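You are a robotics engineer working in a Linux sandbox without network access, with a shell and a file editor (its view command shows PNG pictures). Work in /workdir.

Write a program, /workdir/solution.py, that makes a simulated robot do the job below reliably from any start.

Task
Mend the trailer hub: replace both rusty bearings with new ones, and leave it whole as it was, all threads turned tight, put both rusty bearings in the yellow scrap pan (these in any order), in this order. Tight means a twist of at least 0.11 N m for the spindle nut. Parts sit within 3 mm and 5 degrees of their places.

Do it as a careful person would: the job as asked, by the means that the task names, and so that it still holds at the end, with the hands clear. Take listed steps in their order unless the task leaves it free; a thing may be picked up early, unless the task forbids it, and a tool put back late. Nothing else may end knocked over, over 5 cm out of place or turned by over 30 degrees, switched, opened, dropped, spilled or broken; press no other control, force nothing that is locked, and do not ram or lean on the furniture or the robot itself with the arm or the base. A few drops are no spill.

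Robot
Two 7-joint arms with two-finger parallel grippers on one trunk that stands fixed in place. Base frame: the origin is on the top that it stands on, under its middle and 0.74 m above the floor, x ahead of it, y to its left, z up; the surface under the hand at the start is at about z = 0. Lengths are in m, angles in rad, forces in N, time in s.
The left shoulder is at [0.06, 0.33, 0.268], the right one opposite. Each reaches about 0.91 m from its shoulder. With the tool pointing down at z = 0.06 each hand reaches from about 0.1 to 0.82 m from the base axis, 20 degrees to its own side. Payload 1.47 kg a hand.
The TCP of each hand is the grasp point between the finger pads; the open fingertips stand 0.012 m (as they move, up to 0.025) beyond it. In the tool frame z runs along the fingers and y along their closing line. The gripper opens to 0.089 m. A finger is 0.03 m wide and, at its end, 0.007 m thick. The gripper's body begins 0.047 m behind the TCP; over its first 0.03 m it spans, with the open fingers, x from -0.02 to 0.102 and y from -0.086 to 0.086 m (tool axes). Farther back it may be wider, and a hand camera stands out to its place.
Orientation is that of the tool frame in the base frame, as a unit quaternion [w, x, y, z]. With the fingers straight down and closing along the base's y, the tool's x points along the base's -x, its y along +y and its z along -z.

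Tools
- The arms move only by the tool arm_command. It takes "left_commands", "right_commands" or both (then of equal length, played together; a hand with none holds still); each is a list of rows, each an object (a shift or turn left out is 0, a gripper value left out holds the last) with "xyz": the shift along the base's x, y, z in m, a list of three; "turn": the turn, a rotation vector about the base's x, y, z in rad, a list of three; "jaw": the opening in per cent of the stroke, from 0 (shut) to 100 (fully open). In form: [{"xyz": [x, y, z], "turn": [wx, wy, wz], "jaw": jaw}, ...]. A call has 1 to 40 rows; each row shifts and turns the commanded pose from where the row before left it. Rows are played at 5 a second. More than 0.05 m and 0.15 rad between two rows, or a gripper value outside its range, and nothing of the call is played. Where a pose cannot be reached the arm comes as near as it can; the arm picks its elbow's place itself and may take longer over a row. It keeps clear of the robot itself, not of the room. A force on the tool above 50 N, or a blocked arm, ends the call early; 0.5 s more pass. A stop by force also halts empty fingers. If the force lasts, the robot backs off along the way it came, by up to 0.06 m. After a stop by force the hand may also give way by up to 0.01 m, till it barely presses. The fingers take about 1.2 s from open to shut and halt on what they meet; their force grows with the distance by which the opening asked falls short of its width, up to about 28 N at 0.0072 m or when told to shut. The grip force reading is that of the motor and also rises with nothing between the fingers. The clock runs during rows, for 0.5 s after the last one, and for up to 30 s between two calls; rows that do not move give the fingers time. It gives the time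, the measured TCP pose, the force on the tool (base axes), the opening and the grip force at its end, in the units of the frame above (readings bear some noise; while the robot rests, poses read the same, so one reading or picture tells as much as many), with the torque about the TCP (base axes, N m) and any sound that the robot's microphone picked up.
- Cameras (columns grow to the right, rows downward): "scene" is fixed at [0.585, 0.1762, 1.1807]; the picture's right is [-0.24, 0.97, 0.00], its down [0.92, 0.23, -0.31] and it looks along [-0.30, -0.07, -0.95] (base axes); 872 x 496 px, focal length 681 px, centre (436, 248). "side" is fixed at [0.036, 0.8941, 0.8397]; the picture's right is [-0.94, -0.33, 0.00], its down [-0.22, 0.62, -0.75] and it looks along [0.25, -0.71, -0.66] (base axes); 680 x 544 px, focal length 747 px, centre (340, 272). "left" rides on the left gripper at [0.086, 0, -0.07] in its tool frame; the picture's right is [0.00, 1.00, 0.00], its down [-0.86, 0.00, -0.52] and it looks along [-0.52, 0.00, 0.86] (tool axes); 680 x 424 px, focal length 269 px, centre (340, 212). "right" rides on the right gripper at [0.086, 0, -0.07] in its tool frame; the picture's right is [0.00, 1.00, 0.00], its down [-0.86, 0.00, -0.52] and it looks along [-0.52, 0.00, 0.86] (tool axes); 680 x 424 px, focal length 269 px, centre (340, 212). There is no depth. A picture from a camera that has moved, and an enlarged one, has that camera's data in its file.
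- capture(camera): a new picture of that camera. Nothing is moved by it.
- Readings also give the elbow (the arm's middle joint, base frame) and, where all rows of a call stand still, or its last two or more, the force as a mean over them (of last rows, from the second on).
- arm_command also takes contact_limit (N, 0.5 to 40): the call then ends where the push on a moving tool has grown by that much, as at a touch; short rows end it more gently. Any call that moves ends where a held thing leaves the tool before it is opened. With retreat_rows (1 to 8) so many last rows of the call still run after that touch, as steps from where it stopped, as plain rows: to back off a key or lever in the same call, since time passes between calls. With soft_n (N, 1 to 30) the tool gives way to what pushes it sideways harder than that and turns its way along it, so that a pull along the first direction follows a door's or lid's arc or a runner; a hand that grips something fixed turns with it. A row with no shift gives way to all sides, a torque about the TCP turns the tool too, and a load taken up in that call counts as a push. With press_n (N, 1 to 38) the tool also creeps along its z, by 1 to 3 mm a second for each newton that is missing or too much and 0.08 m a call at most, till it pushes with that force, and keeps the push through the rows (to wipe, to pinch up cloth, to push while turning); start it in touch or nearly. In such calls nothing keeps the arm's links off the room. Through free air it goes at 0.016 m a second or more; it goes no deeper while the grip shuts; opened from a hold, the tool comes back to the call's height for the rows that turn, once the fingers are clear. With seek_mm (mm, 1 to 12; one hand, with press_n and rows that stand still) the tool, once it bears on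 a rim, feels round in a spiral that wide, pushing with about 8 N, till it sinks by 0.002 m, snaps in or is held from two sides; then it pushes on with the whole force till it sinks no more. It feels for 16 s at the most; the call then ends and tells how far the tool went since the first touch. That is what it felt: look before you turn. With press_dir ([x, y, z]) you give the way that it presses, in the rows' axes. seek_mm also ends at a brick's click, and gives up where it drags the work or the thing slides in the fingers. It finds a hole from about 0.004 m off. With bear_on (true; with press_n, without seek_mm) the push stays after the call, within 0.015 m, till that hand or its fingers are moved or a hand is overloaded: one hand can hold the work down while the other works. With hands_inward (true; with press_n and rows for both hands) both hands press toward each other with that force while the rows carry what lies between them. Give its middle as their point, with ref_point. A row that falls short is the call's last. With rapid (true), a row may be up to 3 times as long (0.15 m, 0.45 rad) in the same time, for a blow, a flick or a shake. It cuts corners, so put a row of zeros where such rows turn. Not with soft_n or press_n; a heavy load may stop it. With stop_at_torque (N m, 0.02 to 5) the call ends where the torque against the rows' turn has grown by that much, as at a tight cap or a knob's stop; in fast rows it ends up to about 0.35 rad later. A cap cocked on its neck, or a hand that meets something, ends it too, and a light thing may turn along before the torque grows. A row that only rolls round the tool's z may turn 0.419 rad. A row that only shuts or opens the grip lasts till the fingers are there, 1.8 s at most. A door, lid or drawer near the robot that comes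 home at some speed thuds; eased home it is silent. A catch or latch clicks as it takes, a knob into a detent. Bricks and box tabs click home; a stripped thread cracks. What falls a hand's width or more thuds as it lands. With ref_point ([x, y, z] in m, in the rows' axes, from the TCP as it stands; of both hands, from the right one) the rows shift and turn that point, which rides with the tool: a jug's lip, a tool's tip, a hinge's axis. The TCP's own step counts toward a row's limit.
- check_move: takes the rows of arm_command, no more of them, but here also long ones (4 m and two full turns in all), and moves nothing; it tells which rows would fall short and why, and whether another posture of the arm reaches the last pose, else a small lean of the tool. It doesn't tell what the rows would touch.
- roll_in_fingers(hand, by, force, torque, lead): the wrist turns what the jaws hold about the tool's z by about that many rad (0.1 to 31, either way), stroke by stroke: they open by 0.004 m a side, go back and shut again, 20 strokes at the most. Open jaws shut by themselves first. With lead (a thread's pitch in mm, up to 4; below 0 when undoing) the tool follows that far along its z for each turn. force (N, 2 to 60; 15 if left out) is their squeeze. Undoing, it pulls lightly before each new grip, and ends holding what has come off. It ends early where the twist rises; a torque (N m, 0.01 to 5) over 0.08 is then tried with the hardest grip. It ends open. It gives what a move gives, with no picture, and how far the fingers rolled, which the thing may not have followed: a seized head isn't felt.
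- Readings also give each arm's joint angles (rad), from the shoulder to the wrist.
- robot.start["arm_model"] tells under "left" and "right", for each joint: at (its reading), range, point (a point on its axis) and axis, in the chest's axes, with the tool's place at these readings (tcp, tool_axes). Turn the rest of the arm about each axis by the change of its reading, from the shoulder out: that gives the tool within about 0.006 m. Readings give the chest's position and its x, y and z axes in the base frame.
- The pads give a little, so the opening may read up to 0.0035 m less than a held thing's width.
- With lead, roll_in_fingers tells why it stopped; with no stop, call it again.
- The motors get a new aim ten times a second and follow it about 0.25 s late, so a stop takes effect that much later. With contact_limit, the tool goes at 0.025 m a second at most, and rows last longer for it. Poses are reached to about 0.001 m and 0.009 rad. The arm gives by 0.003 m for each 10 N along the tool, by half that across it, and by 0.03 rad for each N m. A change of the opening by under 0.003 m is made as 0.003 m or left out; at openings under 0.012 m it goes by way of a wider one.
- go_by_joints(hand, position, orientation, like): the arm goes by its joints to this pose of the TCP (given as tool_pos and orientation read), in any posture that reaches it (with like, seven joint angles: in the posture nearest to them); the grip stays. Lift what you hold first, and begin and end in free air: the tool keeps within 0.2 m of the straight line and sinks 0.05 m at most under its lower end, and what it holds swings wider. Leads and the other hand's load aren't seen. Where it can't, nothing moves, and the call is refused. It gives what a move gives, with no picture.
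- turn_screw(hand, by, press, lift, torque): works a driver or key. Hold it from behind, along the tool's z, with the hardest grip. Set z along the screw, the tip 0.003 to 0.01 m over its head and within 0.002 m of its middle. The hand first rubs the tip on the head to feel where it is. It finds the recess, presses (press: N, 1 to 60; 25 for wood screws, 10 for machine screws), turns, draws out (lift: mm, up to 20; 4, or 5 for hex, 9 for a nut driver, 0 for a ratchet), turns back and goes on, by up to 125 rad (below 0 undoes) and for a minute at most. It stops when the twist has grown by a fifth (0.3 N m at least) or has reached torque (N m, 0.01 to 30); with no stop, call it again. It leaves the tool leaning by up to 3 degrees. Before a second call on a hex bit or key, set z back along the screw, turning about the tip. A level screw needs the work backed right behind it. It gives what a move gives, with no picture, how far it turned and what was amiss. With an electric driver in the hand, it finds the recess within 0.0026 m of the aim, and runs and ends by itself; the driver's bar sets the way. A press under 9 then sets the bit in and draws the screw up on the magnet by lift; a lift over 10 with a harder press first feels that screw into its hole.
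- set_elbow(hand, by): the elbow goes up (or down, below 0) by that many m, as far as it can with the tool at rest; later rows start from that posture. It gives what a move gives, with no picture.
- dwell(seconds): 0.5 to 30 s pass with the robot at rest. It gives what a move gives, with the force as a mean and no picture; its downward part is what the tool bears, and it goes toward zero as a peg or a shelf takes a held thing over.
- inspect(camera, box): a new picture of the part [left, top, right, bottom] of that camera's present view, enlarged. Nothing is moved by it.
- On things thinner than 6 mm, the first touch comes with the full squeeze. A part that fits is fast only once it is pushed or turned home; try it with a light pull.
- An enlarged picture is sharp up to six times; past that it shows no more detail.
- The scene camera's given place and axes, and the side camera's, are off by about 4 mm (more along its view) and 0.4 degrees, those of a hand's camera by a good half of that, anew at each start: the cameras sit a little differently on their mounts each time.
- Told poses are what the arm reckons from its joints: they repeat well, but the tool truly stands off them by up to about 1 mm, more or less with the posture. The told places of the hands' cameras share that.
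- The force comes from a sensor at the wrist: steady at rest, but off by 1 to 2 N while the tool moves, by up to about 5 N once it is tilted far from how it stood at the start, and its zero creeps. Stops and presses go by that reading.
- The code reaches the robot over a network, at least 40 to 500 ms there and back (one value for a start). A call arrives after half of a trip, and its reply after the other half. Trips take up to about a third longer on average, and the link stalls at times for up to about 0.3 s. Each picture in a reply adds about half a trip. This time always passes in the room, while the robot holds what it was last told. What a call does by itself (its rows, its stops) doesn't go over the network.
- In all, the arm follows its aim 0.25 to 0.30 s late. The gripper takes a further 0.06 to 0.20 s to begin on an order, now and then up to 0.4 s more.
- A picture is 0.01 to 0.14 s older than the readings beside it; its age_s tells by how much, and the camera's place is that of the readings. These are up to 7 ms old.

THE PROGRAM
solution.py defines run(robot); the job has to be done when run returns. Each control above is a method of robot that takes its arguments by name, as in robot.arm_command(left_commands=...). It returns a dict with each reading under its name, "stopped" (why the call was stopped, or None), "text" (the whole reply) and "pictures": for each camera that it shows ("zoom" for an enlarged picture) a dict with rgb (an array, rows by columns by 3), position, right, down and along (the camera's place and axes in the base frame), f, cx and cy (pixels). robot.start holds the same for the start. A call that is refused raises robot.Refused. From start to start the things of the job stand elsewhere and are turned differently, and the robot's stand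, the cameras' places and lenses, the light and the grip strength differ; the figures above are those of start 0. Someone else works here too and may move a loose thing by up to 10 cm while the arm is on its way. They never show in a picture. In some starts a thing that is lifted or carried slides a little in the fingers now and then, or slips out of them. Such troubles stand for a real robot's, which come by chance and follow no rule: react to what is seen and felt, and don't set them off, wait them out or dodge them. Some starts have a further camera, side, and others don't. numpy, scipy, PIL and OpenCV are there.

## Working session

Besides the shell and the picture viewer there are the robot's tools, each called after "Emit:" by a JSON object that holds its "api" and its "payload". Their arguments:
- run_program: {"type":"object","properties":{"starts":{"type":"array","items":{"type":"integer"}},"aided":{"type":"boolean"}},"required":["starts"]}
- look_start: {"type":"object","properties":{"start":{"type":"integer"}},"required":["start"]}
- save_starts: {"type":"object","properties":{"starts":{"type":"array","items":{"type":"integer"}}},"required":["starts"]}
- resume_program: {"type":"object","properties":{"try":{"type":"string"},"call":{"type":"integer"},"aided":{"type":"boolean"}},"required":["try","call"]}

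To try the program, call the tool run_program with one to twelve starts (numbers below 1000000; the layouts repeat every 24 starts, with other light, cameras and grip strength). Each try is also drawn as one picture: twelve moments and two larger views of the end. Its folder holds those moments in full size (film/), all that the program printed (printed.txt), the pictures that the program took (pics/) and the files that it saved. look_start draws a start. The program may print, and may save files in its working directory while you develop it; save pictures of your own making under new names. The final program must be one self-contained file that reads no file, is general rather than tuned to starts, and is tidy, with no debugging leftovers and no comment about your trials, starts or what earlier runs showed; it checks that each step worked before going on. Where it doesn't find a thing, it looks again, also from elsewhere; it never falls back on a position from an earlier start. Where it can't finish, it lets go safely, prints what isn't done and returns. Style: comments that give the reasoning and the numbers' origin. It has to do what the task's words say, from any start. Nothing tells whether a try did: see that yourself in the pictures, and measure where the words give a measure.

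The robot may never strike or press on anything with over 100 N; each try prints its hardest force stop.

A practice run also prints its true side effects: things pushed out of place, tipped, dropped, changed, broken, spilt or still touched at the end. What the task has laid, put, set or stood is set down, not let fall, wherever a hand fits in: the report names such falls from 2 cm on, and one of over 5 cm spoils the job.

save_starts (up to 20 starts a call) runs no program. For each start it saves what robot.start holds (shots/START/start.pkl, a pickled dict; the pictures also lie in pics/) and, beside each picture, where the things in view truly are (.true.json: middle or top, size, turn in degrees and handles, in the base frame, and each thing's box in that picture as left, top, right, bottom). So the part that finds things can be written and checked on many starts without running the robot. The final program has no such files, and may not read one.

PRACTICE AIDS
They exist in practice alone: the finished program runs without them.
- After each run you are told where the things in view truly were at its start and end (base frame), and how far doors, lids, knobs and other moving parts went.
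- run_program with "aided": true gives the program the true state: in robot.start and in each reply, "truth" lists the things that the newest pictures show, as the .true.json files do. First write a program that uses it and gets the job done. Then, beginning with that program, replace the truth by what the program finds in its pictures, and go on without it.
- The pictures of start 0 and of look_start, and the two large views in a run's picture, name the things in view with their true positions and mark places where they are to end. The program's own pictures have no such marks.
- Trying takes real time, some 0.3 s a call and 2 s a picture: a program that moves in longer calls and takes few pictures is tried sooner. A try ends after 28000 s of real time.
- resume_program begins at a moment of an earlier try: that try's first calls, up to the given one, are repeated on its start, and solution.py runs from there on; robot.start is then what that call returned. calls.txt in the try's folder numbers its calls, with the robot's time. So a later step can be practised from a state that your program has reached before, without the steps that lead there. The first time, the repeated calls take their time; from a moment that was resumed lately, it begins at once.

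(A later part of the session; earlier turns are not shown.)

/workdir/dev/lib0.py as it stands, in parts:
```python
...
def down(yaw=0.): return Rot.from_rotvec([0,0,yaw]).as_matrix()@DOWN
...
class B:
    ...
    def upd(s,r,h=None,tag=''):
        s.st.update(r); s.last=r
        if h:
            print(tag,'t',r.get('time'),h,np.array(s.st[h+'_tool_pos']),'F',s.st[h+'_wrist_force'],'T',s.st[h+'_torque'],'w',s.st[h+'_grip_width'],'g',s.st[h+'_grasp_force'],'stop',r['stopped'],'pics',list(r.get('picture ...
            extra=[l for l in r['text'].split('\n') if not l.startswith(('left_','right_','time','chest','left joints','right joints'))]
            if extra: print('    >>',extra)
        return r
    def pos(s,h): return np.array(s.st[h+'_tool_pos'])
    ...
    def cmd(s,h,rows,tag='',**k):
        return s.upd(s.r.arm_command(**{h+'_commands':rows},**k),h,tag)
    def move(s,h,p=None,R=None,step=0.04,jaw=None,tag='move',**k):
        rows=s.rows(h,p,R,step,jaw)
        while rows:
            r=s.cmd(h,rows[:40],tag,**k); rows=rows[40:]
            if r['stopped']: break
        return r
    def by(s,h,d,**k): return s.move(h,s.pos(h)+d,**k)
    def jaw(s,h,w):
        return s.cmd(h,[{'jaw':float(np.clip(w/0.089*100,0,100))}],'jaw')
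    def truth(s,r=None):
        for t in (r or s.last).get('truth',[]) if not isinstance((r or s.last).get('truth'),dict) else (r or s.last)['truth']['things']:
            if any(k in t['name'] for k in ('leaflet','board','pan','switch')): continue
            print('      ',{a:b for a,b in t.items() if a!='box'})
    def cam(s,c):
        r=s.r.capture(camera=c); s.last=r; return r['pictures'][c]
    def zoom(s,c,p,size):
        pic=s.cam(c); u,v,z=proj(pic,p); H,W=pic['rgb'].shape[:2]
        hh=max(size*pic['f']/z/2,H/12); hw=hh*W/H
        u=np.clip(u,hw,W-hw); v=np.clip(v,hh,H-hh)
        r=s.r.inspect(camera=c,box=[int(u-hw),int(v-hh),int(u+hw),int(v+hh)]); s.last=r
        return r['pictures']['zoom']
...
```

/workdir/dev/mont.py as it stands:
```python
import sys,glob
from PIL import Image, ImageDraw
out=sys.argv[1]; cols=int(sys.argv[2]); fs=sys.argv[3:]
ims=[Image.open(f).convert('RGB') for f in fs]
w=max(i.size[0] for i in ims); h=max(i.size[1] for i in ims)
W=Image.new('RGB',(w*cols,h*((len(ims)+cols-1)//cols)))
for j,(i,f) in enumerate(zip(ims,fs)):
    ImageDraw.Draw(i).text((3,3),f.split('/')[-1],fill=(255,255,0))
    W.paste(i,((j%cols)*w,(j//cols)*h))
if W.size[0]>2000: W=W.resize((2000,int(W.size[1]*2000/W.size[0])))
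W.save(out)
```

```bash
cd /workdir; grep -v "'name'" runs/005_start1/printed.txt | cut -c1-260; cat runs/005_start1/calls.txt | tail -16; python3 dev/mont.py pics/z.png 2 runs/005_start1/pics/*zoom.png
```

```text
move t 21.1 left [0.24   0.2503 0.2109] F [0.1, 0.1, -0.5] T [-0.02, 0.01, 0.0] w 0.0587 g 26.6 stop None pics []
move t 23.5 left [0.2999 0.4507 0.2093] F [-0.1, -0.3, -0.2] T [0.05, -0.02, 0.01] w 0.0587 g 27.3 stop None pics []
move t 25.1 left [0.2998 0.4491 0.05  ] F [0.2, -0.2, -0.4] T [0.04, 0.03, 0.01] w 0.0587 g 26.6 stop None pics []
move t 26.9 left [0.3003 0.4495 0.0312] F [-0.2, 0.1, 0.7] T [0.0, -0.02, 0.0] w 0.0587 g 27.2 stop stopped in row 1 (left hand): the force on the tool changed by as much as was asked; the commanded pose now lies on the row's line, as far along as the tool got
    >> ["stopped in row 1 (left hand): the force on the tool changed by as much as was asked; the commanded pose now lies on the row's line, as far along as the tool got"]
jaw t 28.2 left [0.3003 0.4495 0.0312] F [-0.2, 0.0, 0.1] T [0.01, -0.04, 0.01] w 0.0887 g 0.1 stop None pics []
move t 29.9 left [0.2994 0.4491 0.2013] F [-0.1, 0.1, -0.5] T [-0.02, -0.02, 0.01] w 0.0887 g 0.1 stop None pics []
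move t 31.9 left [0.2395 0.2497 0.1898] F [0.1, -0.1, -0.3] T [0.02, 0.02, -0.01] w 0.0887 g 0.1 stop None pics []
19 20.0 s arm_command
20 21.1 s arm_command
21 21.3 s capture
22 21.5 s inspect
23 23.5 s arm_command
24 25.1 s arm_command
25 26.9 s arm_command
26 28.2 s arm_command
27 29.9 s arm_command
28 31.9 s arm_command
29 32.1 s capture
30 32.4 s inspect
31 32.6 s capture
32 32.8 s inspect
33 33.1 s capture
34 33.3 s inspect
```

View /workdir/pics/z.png

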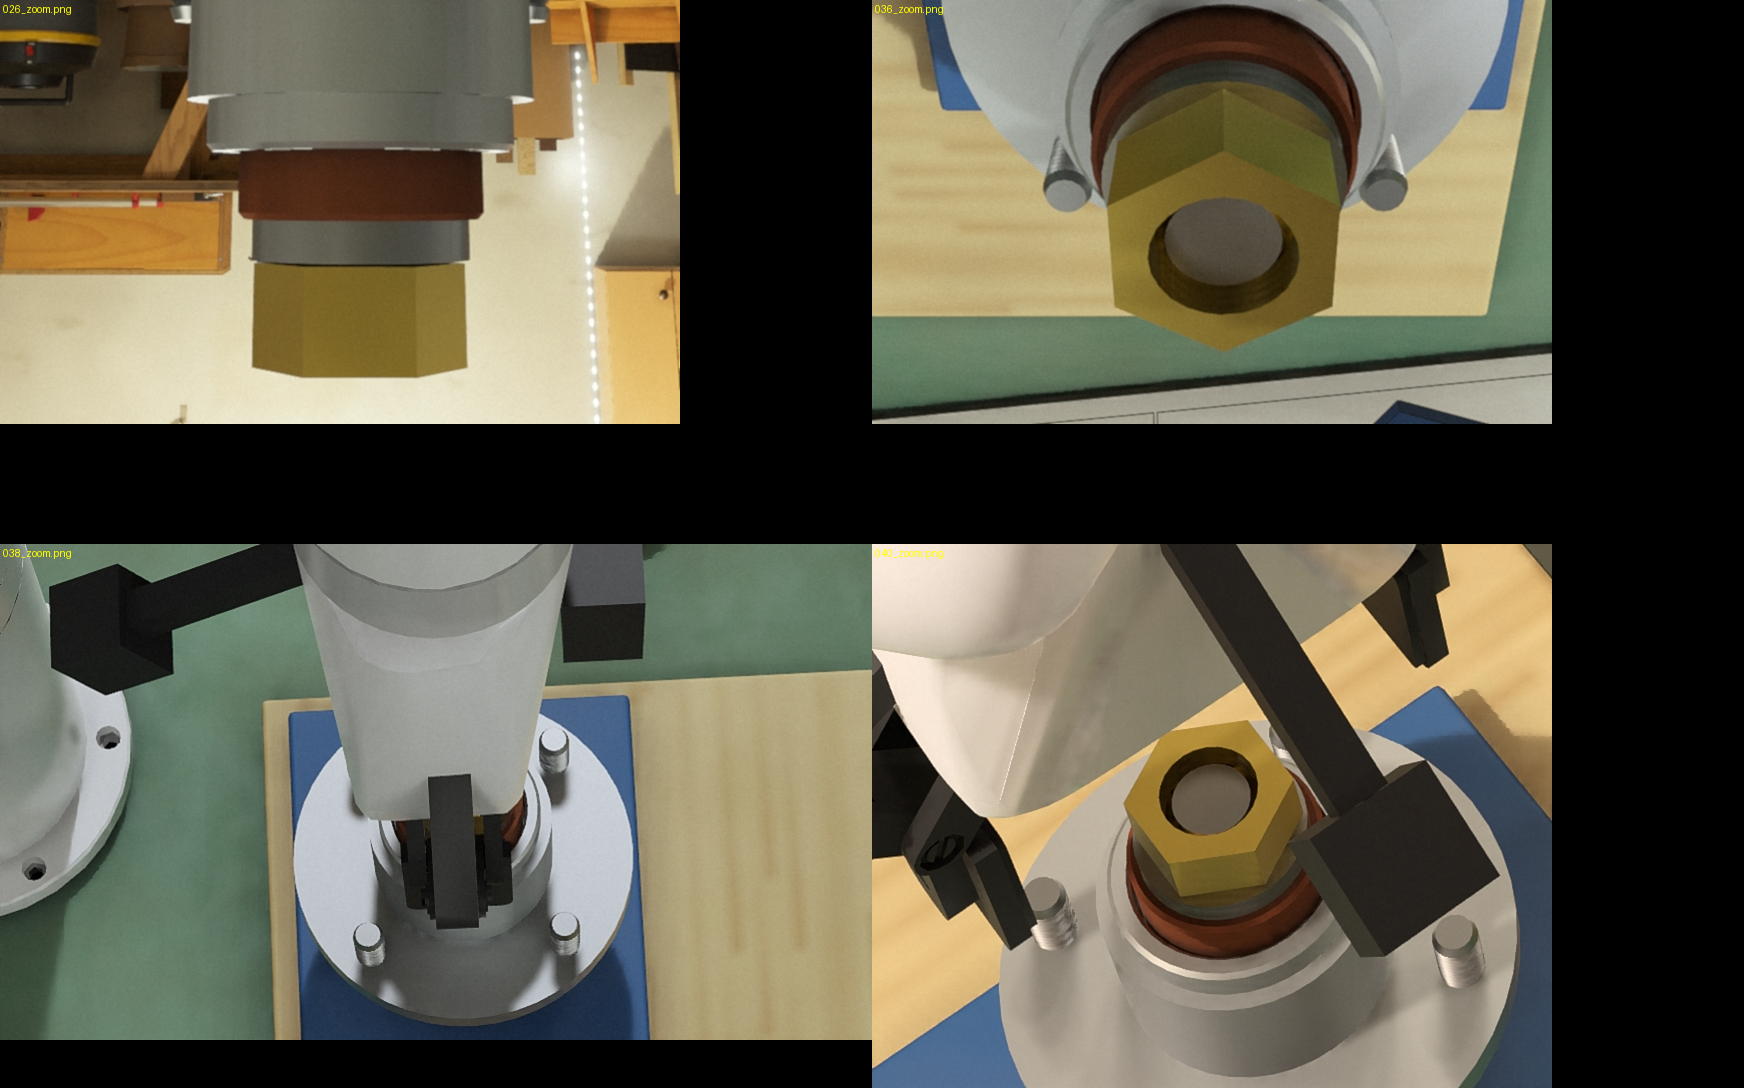

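```bash
cd /workdir; python3 - <<'EOF'
s=open('dev/lib0.py').read()
s=s.replace("def truth(s,r=None):","def truth(s,only=None,r=None):").replace("            print('      ',{a:b for a,b in t.items() if a!='box'})","            if only and not any(k in t['name'] for k in only.split()): continue\n            print('      ',t['name'],t.get('centre'),t.get('size'),'yaw',t.get('yaw'),'tilt',t.get('tilt'),t.get('foot_top_z'))")
s=s.replace("'stop',r['stopped']","'stop',bool(r['stopped'])")
s+='''
def tip(w): return 0.012+np.sqrt(0.055**2-(w/2-0.009)**2)-0.042
z=lambda v:np.array([0,0,v])
'''
open('dev/lib0.py','w').write(s)
EOF
cat > dev/e3.py <<'EOF'
def run(robot):
    b=B(robot); H=np.array([0.24,0.25,0])
    b.jaw('left',0.045)
    b.move('left',H+z(0.1455+tip(0.03)),down(0))
    b.jaw('left',0.0)
    b.zoom('right',H+z(0.145),0.07); b.truth('nut')
    for i in range(6):
        b.cmd('left',[{'turn':[0,0,0.03]}])
    b.cam('right'); b.truth('nut')
    for i in range(3):
        b.cmd('left',[{'turn':[0,0,0.35]}]*3)
        b.zoom('right',H+z(0.145),0.07); b.truth('nut')
    r=b.upd(robot.roll_in_fingers(hand='left',by=-6.28,force=20,lead=-2),'left','roll')
    b.zoom('right',H+z(0.145),0.07); b.truth('nut')
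    print(b.st['left_joint angles'])
EOF
cat dev/lib0.py dev/e3.py > solution.py
```

```text
(no output)
```

Emit:
{"api": "resume_program", "payload": {"try": "runs/005_start1", "call": 28, "aided": true}}

```text
start 1: the program ran to its end; ended at 85 s after 24 calls; force stops 0; side effects: none; picture: runs/006_start1/film.png
truly, at the start (base frame, m): new blue bearing middle [0.254, -0.175, 0.024], turned 45.0 degrees; new blue bearing middle [0.246, -0.062, 0.026], turned 108.0 degrees; hub body middle [0.24, 0.25, 0.1], turned -90.0 degrees; dust cap middle [0.24, 0.25, 0.144], turned -90.0 degrees; yellow scrap pan inside top [0.54, -0.27, 0.004], turned -90.0 degrees; hub leaflet middle [0.532, 0.238, 0.133], turned -82.0 degrees; axle stand middle [0.24, 0.25, 0.085], turned -90.0 degrees; hub board middle [0.28, 0.0, 0.009], turned -90.0 degrees
truly, at the end (base frame, m): new blue bearing middle [0.254, -0.175, 0.024], turned 45.0 degrees; new blue bearing middle [0.246, -0.062, 0.026], turned 108.0 degrees; hub body middle [0.24, 0.25, 0.1], turned -90.0 degrees; thrust washer middle [0.24, 0.25, 0.14], turned -90.0 degrees; spindle nut middle [0.24, 0.25, 0.154], turned 101.0 degrees; dust cap middle [0.3, 0.449, 0.025], turned -90.0 degrees; rusty bearing middle [0.24, 0.25, 0.076], turned -90.0 degrees; rusty bearing middle [0.24, 0.25, 0.128], turned -90.0 degrees; yellow scrap pan inside top [0.54, -0.27, 0.004], turned -90.0 degrees; axle stand middle [0.24, 0.25, 0.085], turned -90.0 degrees; hub board middle [0.28, 0.0, 0.009], turned -90.0 degrees; hub leaflet middle [0.532, 0.238, 0.133], turned -82.0 degrees
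jaw t 33.7 left [0.2407 0.2498 0.1898] F [0.0, -0.2, -0.1] T [0.03, 0.0, -0.01] w 0.0448 g 0.1 stop False pics []
move t 34.6 left [0.2398 0.2499 0.1706] F [-0.4, 0.0, -0.2] T [0.01, -0.06, 0.02] w 0.0448 g 0.2 stop False pics []
jaw t 36.1 left [0.2397 0.2497 0.1706] F [-0.5, -0.9, 0.0] T [-0.03, -0.07, 0.02] w 0.03 g 28.4 stop False pics []
       spindle nut [0.24, 0.25, 0.151] [0.03, 0.035, 0.015] yaw -90.0 tilt 0 [0.144, 0.159]
 t 37.5 left [0.2397 0.2497 0.1706] F [0.0, -0.2, 0.2] T [0.0, -0.01, -0.2] w 0.03 g 27.5 stop False pics []
 t 38.4 left [0.2397 0.2497 0.1706] F [0.2, 0.1, 0.2] T [0.01, -0.01, -0.19] w 0.03 g 28.2 stop False pics []
 t 39.4 left [0.2397 0.2497 0.1706] F [0.4, -0.1, 0.2] T [0.02, -0.01, -0.19] w 0.03 g 27.4 stop False pics []
 t 40.3 left [0.2397 0.2497 0.1707] F [-0.1, -0.1, 0.3] T [-0.02, -0.04, -0.18] w 0.03 g 27.8 stop False pics []
 t 41.2 left [0.2397 0.2497 0.1707] F [-0.2, -0.5, 0.6] T [0.01, -0.02, -0.17] w 0.03 g 28.5 stop False pics []
 t 42.1 left [0.2397 0.2497 0.1707] F [0.0, -0.1, 0.0] T [0.0, -0.01, -0.16] w 0.03 g 27.8 stop False pics []
       spindle nut [0.24, 0.25, 0.151] [0.03, 0.035, 0.015] yaw -80.0 tilt 0 [0.144, 0.159]
 t 43.7 left [0.2401 0.2494 0.171 ] F [-1.5, -3.6, 1.9] T [0.02, 0.06, -0.02] w 0.03 g 27.8 stop False pics []
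       spindle nut [0.24, 0.25, 0.151] [0.03, 0.035, 0.015] yaw -19.0 tilt 0 [0.144, 0.159]
 t 45.5 left [0.2404 0.2494 0.1714] F [1.9, -2.8, 0.6] T [-0.13, 0.06, -0.02] w 0.03 g 27.6 stop False pics []
       spindle nut [0.24, 0.25, 0.152] [0.03, 0.035, 0.015] yaw 41.0 tilt 0 [0.144, 0.159]
 t 47.4 left [0.2406 0.2499 0.1716] F [2.4, 1.2, 2.4] T [0.03, -0.13, -0.03] w 0.03 g 27.6 stop False pics []
       spindle nut [0.24, 0.25, 0.152] [0.03, 0.035, 0.015] yaw 101.0 tilt 0 [0.145, 0.16]
roll t 84.6 left [0.2406 0.25   0.1732] F [0.1, 0.0, -0.1] T [0.01, 0.0, 0.0] w 0.0452 g 0.0 stop False pics []
    >> ['fingers rolled: -6.283', 'strokes: 4']
       spindle nut [0.24, 0.25, 0.154] [0.03, 0.035, 0.015] yaw 101.0 tilt 0 [0.147, 0.162]
[0.194, -1.047, 0.197, 2.943, 0.192, 1.255, 0.417]
```

```bash
cd /workdir; tail -3 runs/006_start1/calls.txt; cat > dev/e4.py <<'EOF'
def run(robot):
    b=B(robot); H=np.array([0.24,0.25,0])
    for i in range(5):
        r=b.upd(robot.roll_in_fingers(hand='left',by=-6.28,force=20,lead=-2),'left','roll')
        b.zoom('right',H+z(0.15),0.07); b.truth('nut')
        print(b.st['left_joint angles'])
        if b.st['left_grasp_force']>3: break
EOF
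cat dev/lib0.py dev/e4.py > solution.py
```

```text
50 84.6 s roll_in_fingers
51 84.8 s capture
52 85.0 s inspect
```

Emit:
{"api": "resume_program", "payload": {"try": "runs/006_start1", "call": 52, "aided": true}}

```text
start 1: the program ran to its end; ended at 279 s after 15 calls; force stops 0; side effects: wj nut is still touched; picture: runs/007_start1/film.png
truly, at the start (base frame, m): new blue bearing middle [0.254, -0.175, 0.024], turned 45.0 degrees; new blue bearing middle [0.246, -0.062, 0.026], turned 108.0 degrees; hub body middle [0.24, 0.25, 0.1], turned -90.0 degrees; dust cap middle [0.24, 0.25, 0.144], turned -90.0 degrees; yellow scrap pan inside top [0.54, -0.27, 0.004], turned -90.0 degrees; hub leaflet middle [0.532, 0.238, 0.133], turned -82.0 degrees; axle stand middle [0.24, 0.25, 0.085], turned -90.0 degrees; hub board middle [0.28, 0.0, 0.009], turned -90.0 degrees
truly, at the end (base frame, m): new blue bearing middle [0.254, -0.175, 0.024], turned 45.0 degrees; new blue bearing middle [0.246, -0.062, 0.026], turned 108.0 degrees; hub body middle [0.24, 0.25, 0.1], turned -90.0 degrees; thrust washer middle [0.239, 0.25, 0.14], turned -90.0 degrees; spindle nut middle [0.24, 0.25, 0.164], turned 154.0 degrees; dust cap middle [0.3, 0.449, 0.025], turned -90.0 degrees; rusty bearing middle [0.239, 0.25, 0.076], turned -90.0 degrees; rusty bearing middle [0.239, 0.25, 0.128], turned -90.0 degrees; yellow scrap pan inside top [0.54, -0.27, 0.004], turned -90.0 degrees; hub board middle [0.28, 0.0, 0.009], turned -90.0 degrees; axle stand middle [0.24, 0.25, 0.085], turned -90.0 degrees; hub leaflet middle [0.532, 0.238, 0.133], turned -82.0 degrees
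roll t 122.2 left [0.2408 0.25   0.1749] F [0.1, -0.1, 0.0] T [0.02, 0.02, 0.0] w 0.0452 g 0.3 stop False pics []
    >> ['fingers rolled: -6.283', 'strokes: 4']
       spindle nut [0.24, 0.25, 0.156] [0.03, 0.035, 0.015] yaw 101.0 tilt 0 [0.149, 0.164]
[0.206, -1.049, 0.169, 2.941, 0.182, 1.258, 0.421]
roll t 161.3 left [0.241  0.2502 0.1767] F [0.1, -0.2, -0.1] T [0.03, 0.02, -0.01] w 0.0452 g 0.0 stop False pics []
    >> ['fingers rolled: -6.283', 'strokes: 4']
       spindle nut [0.24, 0.25, 0.158] [0.03, 0.035, 0.015] yaw 101.0 tilt 0 [0.151, 0.166]
[0.215, -1.056, 0.164, 2.941, 0.173, 1.26, 0.436]
roll t 213.7 left [0.2407 0.2495 0.1779] F [0.2, -0.3, 0.1] T [0.06, 0.03, -0.01] w 0.0456 g 0.1 stop True pics []
    >> ['fingers rolled: -5.096', 'strokes: 6', 'stopped: it turns too hard, or the strokes slip, at about 0.74 N m']
       spindle nut [0.24, 0.25, 0.159] [0.03, 0.035, 0.015] yaw 29.0 tilt 0 [0.152, 0.167]
[0.415, -1.042, -0.012, 2.939, 0.003, 1.25, -0.211]
roll t 260.6 left [0.2403 0.2495 0.1782] F [0.2, -0.1, 0.1] T [0.01, 0.03, 0.0] w 0.0517 g 0.0 stop True pics []
    >> ['fingers rolled: -2.827', 'strokes: 6', 'stopped: it turns too hard, or the strokes slip, at about 0.77 N m']
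       spindle nut [0.24, 0.25, 0.159] [0.03, 0.035, 0.015] yaw 31.0 tilt 0 [0.152, 0.167]
[0.415, -1.04, 0.0, 2.936, 0.003, 1.253, -0.204]
roll t 278.5 left [0.2401 0.2495 0.1829] F [0.0, 0.0, -0.6] T [0.0, 0.0, 0.0] w 0.03 g 27.9 stop True pics []
    >> ['fingers rolled: -2.81', 'strokes: 3', 'stopped: it has come off its thread and is still held']
       spindle nut [0.24, 0.25, 0.164] [0.03, 0.035, 0.015] yaw 154.0 tilt 1 [0.156, 0.172]
[-0.288, -1.223, 0.585, 2.882, 0.545, 1.457, 2.04]
```

```bash
cd /workdir; python3 dev/mont.py pics/z.png 3 runs/006_start1/pics/*zoom.png runs/007_start1/pics/*zoom.png; tail -16 runs/007_start1/calls.txt
```

```text
52 85.0 s inspect
53 122.2 s roll_in_fingers
54 122.4 s capture
55 122.6 s inspect
56 161.3 s roll_in_fingers
57 161.5 s capture
58 161.8 s inspect
59 213.7 s roll_in_fingers
60 213.9 s capture
61 214.1 s inspect
62 260.6 s roll_in_fingers
63 260.7 s capture
64 260.9 s inspect
65 278.5 s roll_in_fingers
66 278.6 s capture
67 278.9 s inspect
```

View /workdir/pics/z.png

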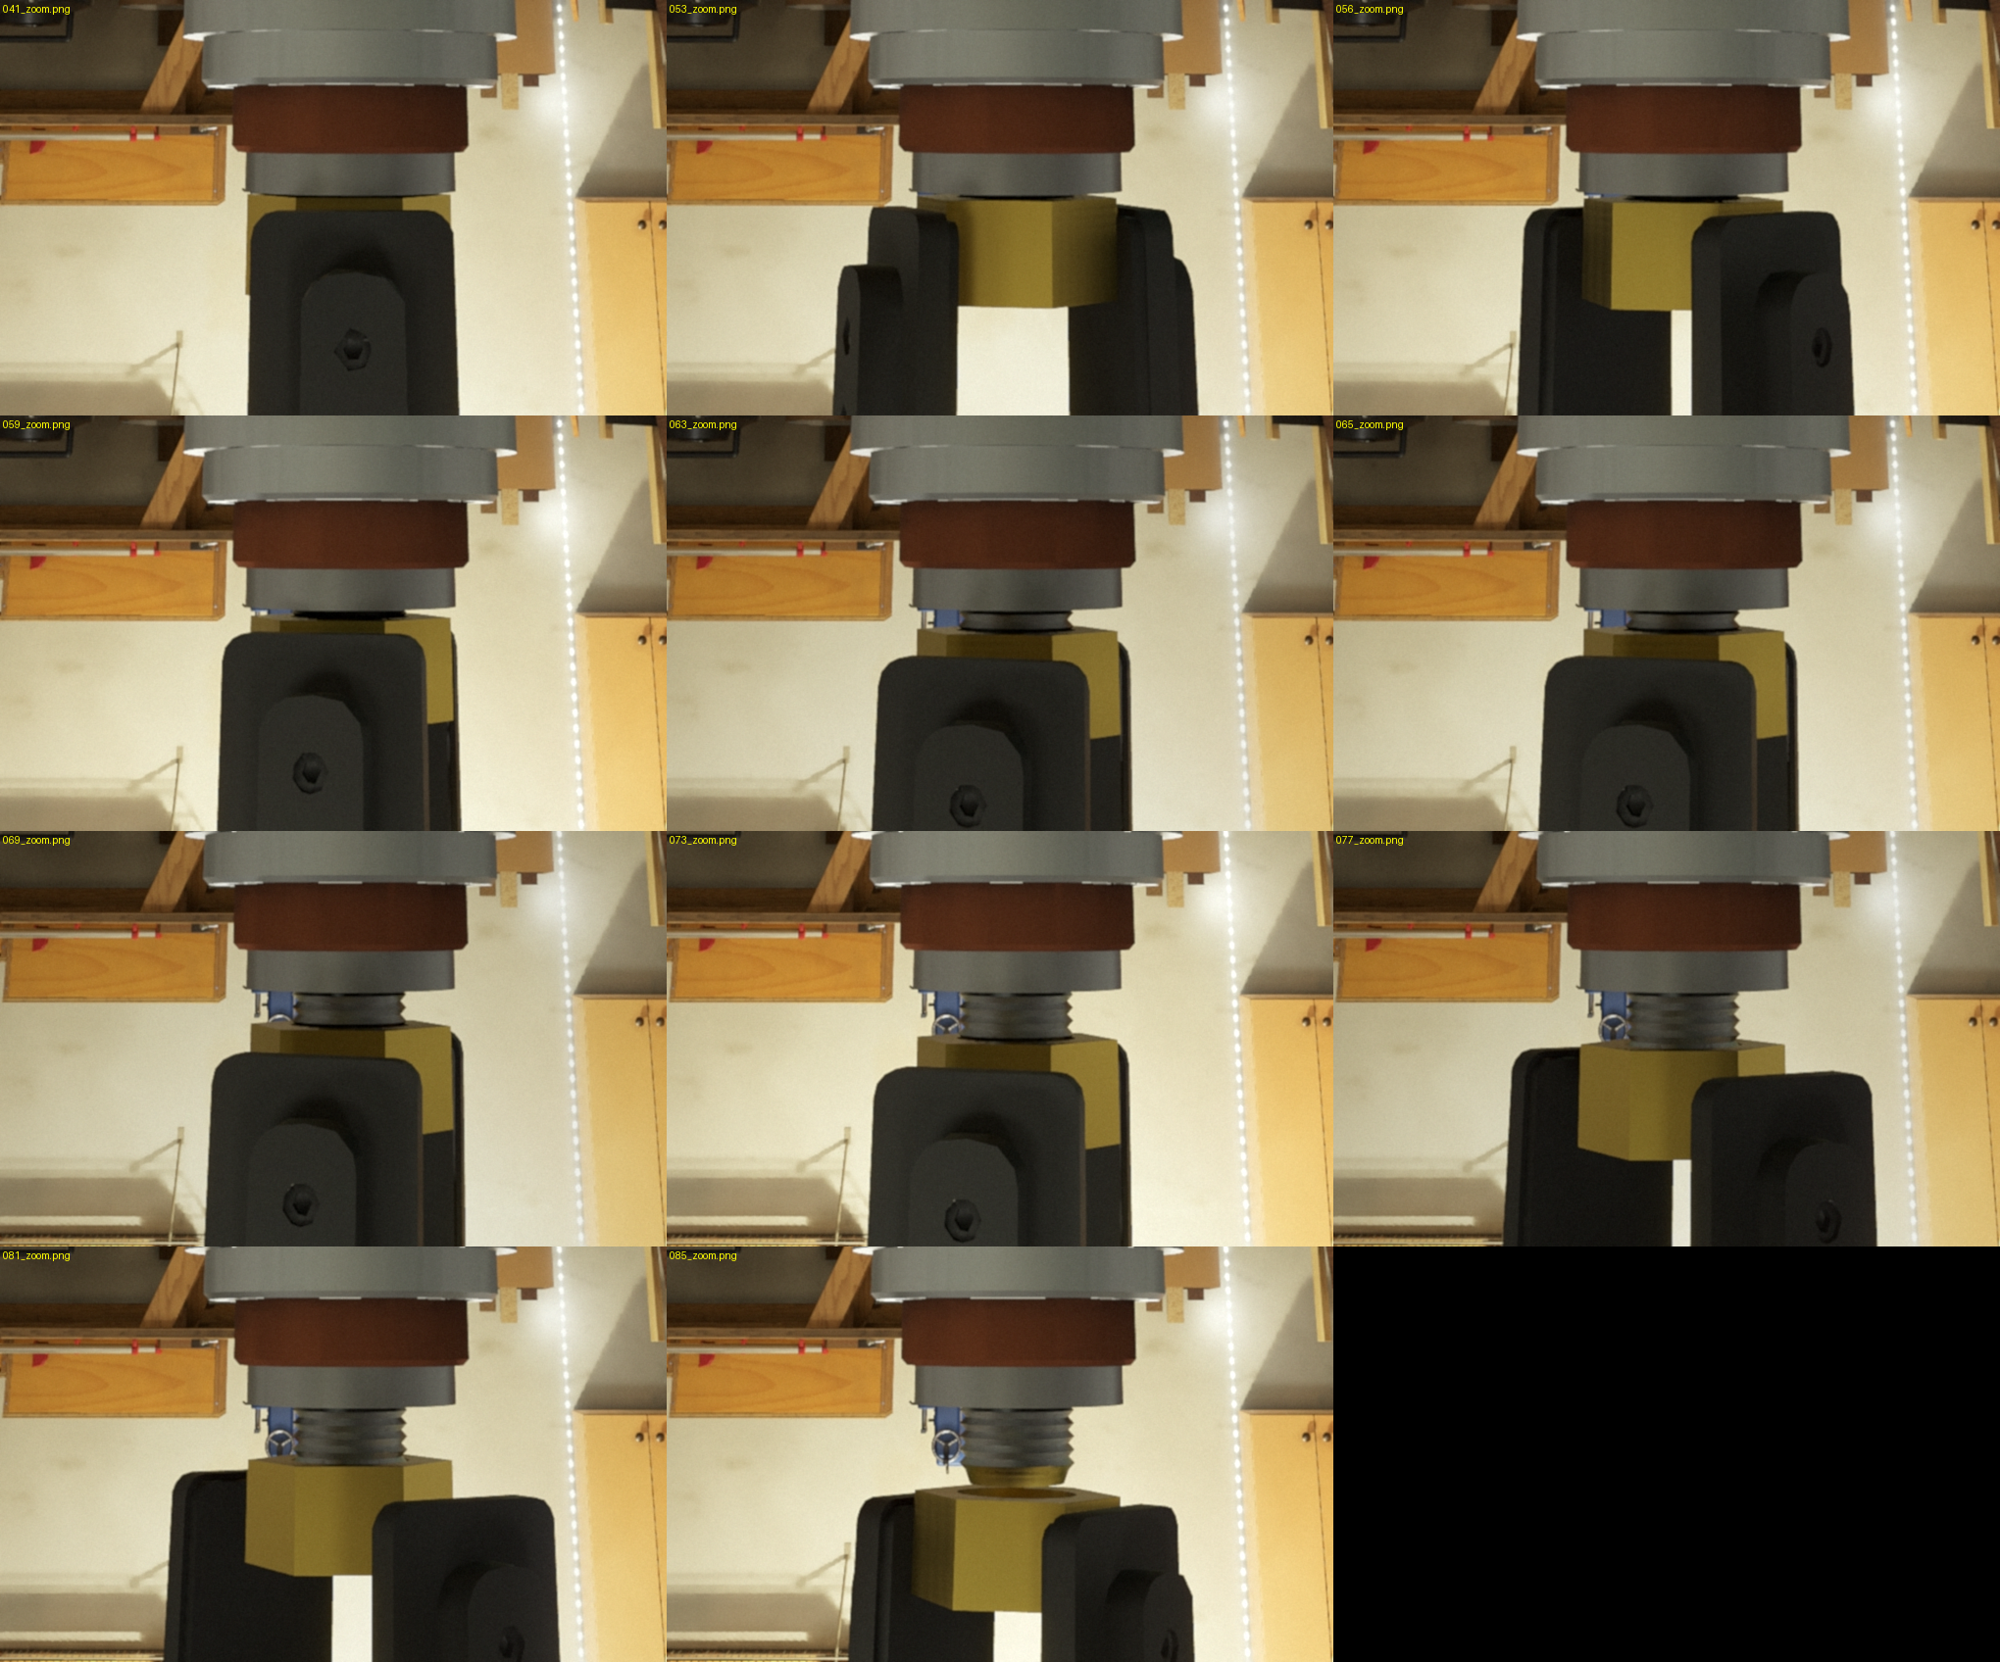

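```bash
cd /workdir; cat > dev/e5.py <<'EOF'
def run(robot):
    b=B(robot); H=np.array([0.24,0.25,0])
    b.cmd('left',[{'turn':[0,0,-0.4]}]*5+[{'turn':[0,0,-0.0944]}])
    b.by('left',z(-0.0005))
    b.jaw('left',0)
    b.by('left',z(0.0008))
    for i in range(14):
        b.cmd('left',[{'turn':[0,0,0.2],'xyz':[0,0,0.2/6.283*0.002]}]*2,stop_at_torque=0.3)
        b.cam('right'); b.truth('nut')
        if b.st['stopped']: break
    for i in range(4):
        b.by('left',z(0.001))
        b.cam('right'); b.truth('nut')
EOF
cat dev/lib0.py dev/e5.py > solution.py
```

```text
(no output)
```

Emit:
{"api": "resume_program", "payload": {"try": "runs/007_start1", "call": 58, "aided": true}}

```text
start 1: the program ran to its end; ended at 194 s after 40 calls; force stops 0; side effects: wj nut is still touched; picture: runs/008_start1/film.png
truly, at the start (base frame, m): new blue bearing middle [0.254, -0.175, 0.024], turned 45.0 degrees; new blue bearing middle [0.246, -0.062, 0.026], turned 108.0 degrees; hub body middle [0.24, 0.25, 0.1], turned -90.0 degrees; dust cap middle [0.24, 0.25, 0.144], turned -90.0 degrees; yellow scrap pan inside top [0.54, -0.27, 0.004], turned -90.0 degrees; hub leaflet middle [0.532, 0.238, 0.133], turned -82.0 degrees; axle stand middle [0.24, 0.25, 0.085], turned -90.0 degrees; hub board middle [0.28, 0.0, 0.009], turned -90.0 degrees
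truly, at the end (base frame, m): new blue bearing middle [0.254, -0.175, 0.024], turned 45.0 degrees; new blue bearing middle [0.246, -0.062, 0.026], turned 108.0 degrees; hub body middle [0.24, 0.251, 0.1], turned -90.0 degrees; thrust washer middle [0.24, 0.25, 0.14], turned -90.0 degrees; spindle nut middle [0.24, 0.251, 0.165], turned 28.0 degrees; dust cap middle [0.3, 0.449, 0.025], turned -90.0 degrees; rusty bearing middle [0.24, 0.25, 0.076], turned -90.0 degrees; rusty bearing middle [0.24, 0.25, 0.128], turned -90.0 degrees; yellow scrap pan inside top [0.54, -0.27, 0.004], turned -90.0 degrees; hub board middle [0.28, 0.0, 0.009], turned -90.0 degrees; axle stand middle [0.241, 0.25, 0.085], turned -90.0 degrees; hub leaflet middle [0.532, 0.238, 0.133], turned -82.0 degrees
 -0.9, 1.0] T [0.01, 0.07, 0.0] w 0.03 g 27.8 stop False pics []
       spindle nut [0.242, 0.25, 0.162] [0.03, 0.035, 0.015] yaw -75.0 tilt 0 [0.154, 0.169]
 t 180.2 left [0.2409 0.2502 0.1795] F [-0.2, -0.4, -0.4] T [0.03, 0.01, 0.01] w 0.03 g 27.9 stop False pics []
       spindle nut [0.241, 0.251, 0.161] [0.03, 0.035, 0.015] yaw -53.0 tilt 0 [0.154, 0.169]
 t 181.7 left [0.2412 0.2501 0.1799] F [0.0, 0.0, -0.6] T [0.0, 0.01, 0.0] w 0.03 g 28.1 stop False pics []
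       spindle nut [0.241, 0.251, 0.162] [0.03, 0.035, 0.015] yaw -30.0 tilt 0 [0.154, 0.169]
 t 183.2 left [0.2409 0.2497 0.1804] F [-0.1, 0.2, -0.7] T [-0.04, -0.01, 0.0] w 0.03 g 27.9 stop False pics []
       spindle nut [0.241, 0.25, 0.162] [0.03, 0.035, 0.015] yaw -7.0 tilt 0 [0.154, 0.17]
 t 185.8 left [0.2409 0.2502 0.1802] F [0.2, -0.1, -0.6] T [0.03, 0.03, 0.0] w 0.03 g 28.1 stop False pics []
       spindle nut [0.241, 0.251, 0.162] [0.03, 0.035, 0.015] yaw 16.0 tilt 0 [0.154, 0.17]
 t 187.5 left [0.2409 0.2506 0.1796] F [0.2, -0.1, -0.6] T [0.01, 0.04, 0.0] w 0.03 g 27.6 stop False pics []
    >> ["left hand out of reach, approached as far as the arm can: row 2 (row 2: the arm would meet the robot's body; short by 0.0 m and 0.192 rad)"]
       spindle nut [0.241, 0.251, 0.161] [0.03, 0.035, 0.015] yaw 28.0 tilt 0 [0.154, 0.169]
 t 188.8 left [0.2409 0.2506 0.1796] F [0.2, -0.3, -0.8] T [0.05, 0.03, 0.0] w 0.03 g 27.9 stop False pics []
    >> ["left hand out of reach, approached as far as the arm can: row 1 (row 1: the arm would meet the robot's body; short by 0.0 m and 0.192 rad)"]
       spindle nut [0.24, 0.251, 0.161] [0.03, 0.035, 0.015] yaw 28.0 tilt 0 [0.154, 0.169]
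move t 190.0 left [0.2411 0.2504 0.1808] F [0.0, -0.2, -0.6] T [0.04, 0.0, 0.01] w 0.03 g 27.9 stop False pics []
       spindle nut [0.241, 0.251, 0.162] [0.03, 0.035, 0.015] yaw 28.0 tilt 0 [0.155, 0.17]
move t 191.1 left [0.241  0.2505 0.1812] F [0.2, -0.1, -0.7] T [0.02, 0.04, 0.0] w 0.03 g 28.0 stop False pics []
       spindle nut [0.24, 0.251, 0.163] [0.03, 0.035, 0.015] yaw 28.0 tilt 0 [0.155, 0.171]
move t 192.3 left [0.2408 0.2506 0.1829] F [0.3, -0.2, -0.5] T [0.02, 0.06, 0.0] w 0.03 g 28.4 stop False pics []
       spindle nut [0.24, 0.251, 0.164] [0.03, 0.035, 0.015] yaw 28.0 tilt 0 [0.157, 0.172]
move t 193.5 left [0.2407 0.2506 0.1836] F [0.4, 0.0, -0.6] T [-0.01, 0.06, 0.0] w 0.03 g 27.7 stop False pics []
       spindle nut [0.24, 0.251, 0.165] [0.03, 0.035, 0.015] yaw 28.0 tilt 0 [0.158, 0.173]
```

```bash
cd /workdir; head -24 runs/008_start1/printed.txt | cut -c1-200
```

```text
 t 163.8 left [0.2411 0.2499 0.1764] F [0.3, -0.3, -0.3] T [0.04, 0.05, 0.0] w 0.0452 g 0.0 stop False pics []
move t 164.7 left [0.2411 0.25   0.1764] F [0.5, -0.3, -0.2] T [0.05, 0.08, 0.0] w 0.0452 g 0.1 stop False pics []
jaw t 166.2 left [0.2408 0.2501 0.1764] F [-1.2, 0.4, 0.2] T [0.04, 0.07, -0.01] w 0.03 g 28.5 stop False pics []
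move t 167.1 left [0.2408 0.2501 0.1764] F [-1.5, 0.4, 0.1] T [0.05, 0.05, -0.01] w 0.03 g 27.7 stop False pics []
 t 169.1 left [0.2406 0.2504 0.1766] F [-0.4, -0.2, -0.3] T [0.01, 0.0, 0.03] w 0.03 g 27.7 stop False pics []
       spindle nut [0.24, 0.25, 0.158] [0.03, 0.035, 0.015] yaw 124.0 tilt 0 [0.151, 0.166]
 t 170.4 left [0.2403 0.2506 0.1769] F [-4.6, -0.9, -1.6] T [-0.02, -0.17, -0.04] w 0.03 g 27.5 stop False pics []
       spindle nut [0.24, 0.25, 0.158] [0.03, 0.035, 0.015] yaw 147.0 tilt 0 [0.151, 0.166]
 t 171.8 left [0.24   0.2506 0.177 ] F [-3.4, -0.3, -1.8] T [0.01, -0.01, -0.02] w 0.03 g 27.9 stop False pics []
       spindle nut [0.24, 0.25, 0.159] [0.03, 0.035, 0.015] yaw 170.0 tilt 0 [0.151, 0.166]
 t 173.1 left [0.2397 0.2504 0.1772] F [-3.7, -1.3, -1.5] T [-0.01, -0.04, -0.02] w 0.03 g 28.2 stop False pics []
       spindle nut [0.24, 0.25, 0.159] [0.03, 0.035, 0.015] yaw -167.0 tilt 0 [0.151, 0.166]
 t 174.5 left [0.2397 0.2501 0.1774] F [-6.3, -1.9, -0.2] T [0.02, 0.02, -0.02] w 0.03 g 27.8 stop False pics []
       spindle nut [0.24, 0.25, 0.159] [0.03, 0.035, 0.015] yaw -144.0 tilt 0 [0.151, 0.166]
 t 175.9 left [0.2396 0.2496 0.1773] F [-5.6, -1.1, -0.6] T [0.05, 0.21, -0.03] w 0.03 g 27.8 stop False pics []
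       spindle nut [0.24, 0.25, 0.159] [0.03, 0.035, 0.015] yaw -121.0 tilt 0 [0.151, 0.166]
 t 177.2 left [0.2397 0.2493 0.1774] F [-2.0, -5.3, -3.1] T [-0.02, 0.13, -0.03] w 0.03 g 27.8 stop False pics []
       spindle nut [0.24, 0.25, 0.159] [0.03, 0.035, 0.015] yaw -98.0 tilt 0 [0.152, 0.167]
 t 178.8 left [0.2416 0.2494 0.18  ] F [-0.9, -0.9, 1.0] T [0.01, 0.07, 0.0] w 0.03 g 27.8 stop False pics []
       spindle nut [0.242, 0.25, 0.162] [0.03, 0.035, 0.015] yaw -75.0 tilt 0 [0.154, 0.169]
 t 180.2 left [0.2409 0.2502 0.1795] F [-0.2, -0.4, -0.4] T [0.03, 0.01, 0.01] w 0.03 g 27.9 stop False pics []
       spindle nut [0.241, 0.251, 0.161] [0.03, 0.035, 0.015] yaw -53.0 tilt 0 [0.154, 0.169]
 t 181.7 left [0.2412 0.2501 0.1799] F [0.0, 0.0, -0.6] T [0.0, 0.01, 0.0] w 0.03 g 28.1 stop False pics []
       spindle nut [0.241, 0.251, 0.162] [0.03, 0.035, 0.015] yaw -30.0 tilt 0 [0.154, 0.169]
```

```bash
cd /workdir; cat > dev/e6.py <<'EOF'
def run(robot):
    b=B(robot); H=np.array([0.24,0.25,0])
    def park(p,foot_below,w):
        b.move('left',[p[0],p[1],max(b.pos('left')[2],0.2)],down(0))
        b.move('left',[p[0],p[1],foot_below+0.012])
        b.by('left',z(-0.02),contact_limit=3)
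        b.jaw('left',w)
        b.by('left',z(0.06))
        b.zoom('left',[p[0],p[1],0.01],0.08 if w<0.07 else 0.14)
        b.move('left',[p[0],p[1],0.22])
    b.by('left',z(0.03))
    park([0.2,0.52],0.027,0.045)
    for name,w,ztip,foot,p,up in [('washer',0.036,0.138,0.137,[0.27,0.55],0.03),('rusty',0.041,0.1285,0.119,[0.34,0.55],0.045),('hub body',0.058,0.103,0.073,[0.28,0.66],0.095),('spacer',0.031,0.1,0.085,[0.38,0.62],0.08),('rusty',0.041,0.07,0.067,[0.40,0.70],0.1)]:
        b.jaw('left',w+0.015)
        b.move('left',H+z(0.2),down(0))
        b.zoom('left',H+z(0.125),0.08); b.truth(name+' stand')
        b.zoom('right',H+z(0.115),0.10)
        b.move('left',H+z(ztip+tip(w)),down(0))
        b.jaw('left',0)
        for i in range(3): b.by('left',z(0.003))
        b.by('left',z(up),step=0.01)
        b.zoom('right',H+z(0.17),0.12); b.truth(name+' stand')
        park(p,ztip-foot+tip(w),w+0.015)
    b.move('left',H+z(0.2),down(0))
    b.zoom('left',H+z(0.125),0.08); b.truth()
    b.zoom('right',H+z(0.095),0.15)
EOF
cat dev/lib0.py dev/e6.py > solution.py
```

```text
(no output)
```

Emit:
{"api": "resume_program", "payload": {"try": "runs/007_start1", "call": 65, "aided": true}}

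```text
start 1: the program ran to its end; ended at 422 s after 124 calls; force stops 0; side effects: none; picture: runs/009_start1/film.png
truly, at the start (base frame, m): new blue bearing middle [0.254, -0.175, 0.024], turned 45.0 degrees; new blue bearing middle [0.246, -0.062, 0.026], turned 108.0 degrees; hub body middle [0.24, 0.25, 0.1], turned -90.0 degrees; dust cap middle [0.24, 0.25, 0.144], turned -90.0 degrees; yellow scrap pan inside top [0.54, -0.27, 0.004], turned -90.0 degrees; hub leaflet middle [0.532, 0.238, 0.133], turned -82.0 degrees; axle stand middle [0.24, 0.25, 0.085], turned -90.0 degrees; hub board middle [0.28, 0.0, 0.009], turned -90.0 degrees
truly, at the end (base frame, m): new blue bearing middle [0.254, -0.175, 0.024], turned 45.0 degrees; new blue bearing middle [0.246, -0.062, 0.026], turned 108.0 degrees; hub body middle [0.24, 0.25, 0.1], turned -90.0 degrees; thrust washer middle [0.239, 0.25, 0.14], turned -90.0 degrees; spindle nut middle [0.2, 0.52, 0.008], turned -151.0 degrees; dust cap middle [0.3, 0.449, 0.025], turned -90.0 degrees; rusty bearing middle [0.239, 0.25, 0.076], turned -90.0 degrees; rusty bearing middle [0.239, 0.25, 0.128], turned -90.0 degrees; yellow scrap pan inside top [0.54, -0.27, 0.004], turned -90.0 degrees; hub board middle [0.28, 0.0, 0.009], turned -90.0 degrees; axle stand middle [0.24, 0.25, 0.085], turned -90.0 degrees; hub leaflet middle [0.532, 0.238, 0.133], turned -82.0 degrees
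 and 0.0 rad)"]
jaw t 397.8 left [0.2395 0.2512 0.1983] F [0.0, -0.1, 0.1] T [0.03, 0.01, 0.01] w 0.0 g 20.7 stop False pics []
move t 398.7 left [0.2396 0.2511 0.2015] F [0.3, -0.3, 0.2] T [0.05, 0.06, 0.0] w 0.0 g 19.9 stop False pics []
move t 399.6 left [0.2395 0.2503 0.2044] F [0.2, -0.3, 0.1] T [0.05, 0.05, 0.02] w 0.0 g 20.1 stop False pics []
move t 400.6 left [0.2393 0.2503 0.2078] F [0.1, -0.3, 0.1] T [0.06, 0.04, 0.0] w 0.0 g 20.2 stop False pics []
move t 403.3 left [0.2393 0.2507 0.3072] F [0.0, -0.2, 0.0] T [0.03, 0.02, 0.0] w 0.0 g 19.7 stop False pics []
       rusty bearing [0.239, 0.25, 0.076] [0.041, 0.041, 0.018] yaw -90.0 tilt 0 [0.067, 0.085]
       rusty bearing [0.239, 0.25, 0.128] [0.041, 0.041, 0.018] yaw -90.0 tilt 0 [0.119, 0.137]
       axle stand [0.24, 0.25, 0.085] [0.16, 0.12, 0.14] yaw -90.0 tilt 0 [0.015, 0.155]
move t 407.7 left [0.4004 0.6987 0.308 ] F [0.2, -0.1, 0.2] T [0.02, 0.05, 0.01] w 0.0 g 20.0 stop False pics []
move t 410.7 left [0.3996 0.7007 0.0381] F [-0.2, -0.3, -0.1] T [0.04, 0.0, 0.0] w 0.0 g 20.1 stop False pics []
move t 412.2 left [0.3994 0.7008 0.0179] F [-0.4, -0.4, 0.1] T [0.06, -0.05, 0.01] w 0.0 g 19.9 stop False pics []
jaw t 413.9 left [0.3995 0.7009 0.0181] F [-0.3, -0.5, 0.2] T [0.09, -0.03, 0.01] w 0.0557 g 0.0 stop False pics []
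move t 415.0 left [0.3996 0.7005 0.0777] F [0.0, -0.3, 0.4] T [0.05, 0.03, 0.01] w 0.0557 g 0.1 stop False pics []
move t 417.8 left [0.4009 0.7001 0.2196] F [-0.1, -0.1, 0.3] T [0.03, 0.0, 0.01] w 0.0557 g 0.2 stop False pics []
move t 421.2 left [0.2391 0.2508 0.1997] F [0.5, -0.3, 0.3] T [0.06, 0.09, 0.0] w 0.0557 g 0.1 stop False pics []
       new blue bearing [0.254, -0.175, 0.024] [0.041, 0.041, 0.018] yaw 45.0 tilt 0 [0.015, 0.033]
       new blue bearing [0.246, -0.062, 0.026] [0.041, 0.041, 0.018] yaw 108.0 tilt 0 [0.017, 0.035]
       hub body [0.24, 0.25, 0.1] [0.112, 0.112, 0.054] yaw -90.0 tilt 0 [0.073, 0.127]
       thrust washer [0.239, 0.25, 0.14] [0.036, 0.036, 0.006] yaw -90.0 tilt 0 [0.137, 0.143]
       spindle nut [0.2, 0.52, 0.008] [0.03, 0.035, 0.015] yaw -151.0 tilt 0 [0.0, 0.015]
       dust cap [0.3, 0.449, 0.025] [0.059, 0.059, 0.05] yaw -90.0 tilt 0 [0.0, 0.05]
       rusty bearing [0.239, 0.25, 0.076] [0.041, 0.041, 0.018] yaw -90.0 tilt 0 [0.067, 0.085]
       rusty bearing [0.239, 0.25, 0.128] [0.041, 0.041, 0.018] yaw -90.0 tilt 0 [0.119, 0.137]
       axle stand [0.24, 0.25, 0.085] [0.16, 0.12, 0.14] yaw -90.0 tilt 0 [0.015, 0.155]
```

```bash
cd /workdir; head -24 runs/009_start1/printed.txt | cut -c1-250; grep -n -A8 "^66 " runs/009_start1/calls.txt
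```

```text
move t 279.4 left [0.2411 0.2498 0.2135] F [0.1, -0.3, -0.6] T [0.05, 0.01, -0.01] w 0.03 g 28.0 stop False pics []
move t 281.7 left [0.1991 0.5199 0.2126] F [0.1, -0.2, -0.5] T [0.03, 0.02, 0.0] w 0.03 g 27.8 stop False pics []
move t 283.6 left [0.2    0.5193 0.0399] F [-0.1, -0.2, -0.3] T [0.02, -0.01, 0.0] w 0.03 g 28.4 stop False pics []
move t 285.1 left [0.2005 0.5199 0.0263] F [-0.2, -0.4, 0.7] T [0.02, 0.0, -0.01] w 0.03 g 28.4 stop True pics []
    >> ["stopped in row 1 (left hand): the force on the tool changed by as much as was asked; the commanded pose now lies on the row's line, as far along as the tool got"]
jaw t 286.5 left [0.2005 0.5199 0.0262] F [0.1, -0.2, 0.0] T [0.03, 0.01, -0.01] w 0.0452 g 0.1 stop False pics []
move t 287.6 left [0.2    0.5202 0.0869] F [0.1, -0.2, -0.1] T [0.03, 0.03, 0.0] w 0.0452 g 0.1 stop False pics []
move t 289.6 left [0.2001 0.5191 0.2191] F [-0.3, -0.4, -0.3] T [0.06, -0.03, 0.0] w 0.0452 g 0.1 stop False pics []
jaw t 290.7 left [0.2003 0.5192 0.2192] F [-0.1, -0.4, -0.2] T [0.05, -0.01, 0.0] w 0.0511 g 0.2 stop False pics []
move t 292.4 left [0.223  0.365  0.2087] F [0.0, 0.1, -0.2] T [0.0, 0.02, 0.0] w 0.0511 g 0.1 stop False pics []
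    >> ["left hand out of reach, approached as far as the arm can: row 5 (row 5: the arm would meet the robot's body; short by 0.038 m and 0.0 rad)"]
       thrust washer [0.239, 0.25, 0.14] [0.036, 0.036, 0.006] yaw -90.0 tilt 0 [0.137, 0.143]
       axle stand [0.24, 0.25, 0.085] [0.16, 0.12, 0.14] yaw -90.0 tilt 0 [0.015, 0.155]
move t 294.4 left [0.2231 0.365  0.2088] F [0.1, 0.1, -0.4] T [0.01, 0.04, -0.01] w 0.0511 g 0.0 stop False pics []
    >> ["left hand out of reach, approached as far as the arm can: row 1 (row 1: the arm would meet the robot's body; short by 0.031 m and 0.0 rad)"]
jaw t 296.1 left [0.2231 0.365  0.2087] F [0.1, 0.0, -0.2] T [0.02, 0.02, 0.0] w 0.0 g 20.8 stop False pics []
move t 297.0 left [0.223  0.3647 0.2121] F [0.1, -0.2, 0.0] T [0.03, 0.01, 0.0] w 0.0 g 21.4 stop False pics []
move t 297.9 left [0.2234 0.3649 0.2153] F [0.1, -0.2, 0.1] T [0.02, 0.01, 0.0] w 0.0 g 21.3 stop False pics []
move t 298.8 left [0.2233 0.3646 0.2174] F [0.0, 0.0, -0.1] T [0.0, 0.01, 0.0] w 0.0 g 21.8 stop False pics []
move t 300.1 left [0.2231 0.3648 0.2477] F [0.2, -0.3, 0.0] T [0.05, 0.04, -0.01] w 0.0 g 21.3 stop False pics []
       thrust washer [0.239, 0.25, 0.14] [0.036, 0.036, 0.006] yaw -90.0 tilt 0 [0.137, 0.143]
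       axle stand [0.24, 0.25, 0.085] [0.16, 0.12, 0.14] yaw -90.0 tilt 0 [0.015, 0.155]
move t 302.5 left [0.2704 0.5502 0.2472] F [-0.1, 0.2, 0.2] T [-0.01, -0.03, 0.01] w 0.0 g 21.4 stop False pics []
move t 304.4 left [0.2701 0.5492 0.0373] F [0.4, -0.4, -0.2] T [0.07, 0.08, 0.01] w 0.0 g 21.5 stop False pics []
66:66 279.4 s arm_command
67-67 281.7 s arm_command
68-68 283.6 s arm_command
69-69 285.1 s arm_command
70-70 286.5 s arm_command
71-71 287.6 s arm_command
72-72 287.8 s capture
73-73 288.0 s inspect
74-74 289.6 s arm_command
```

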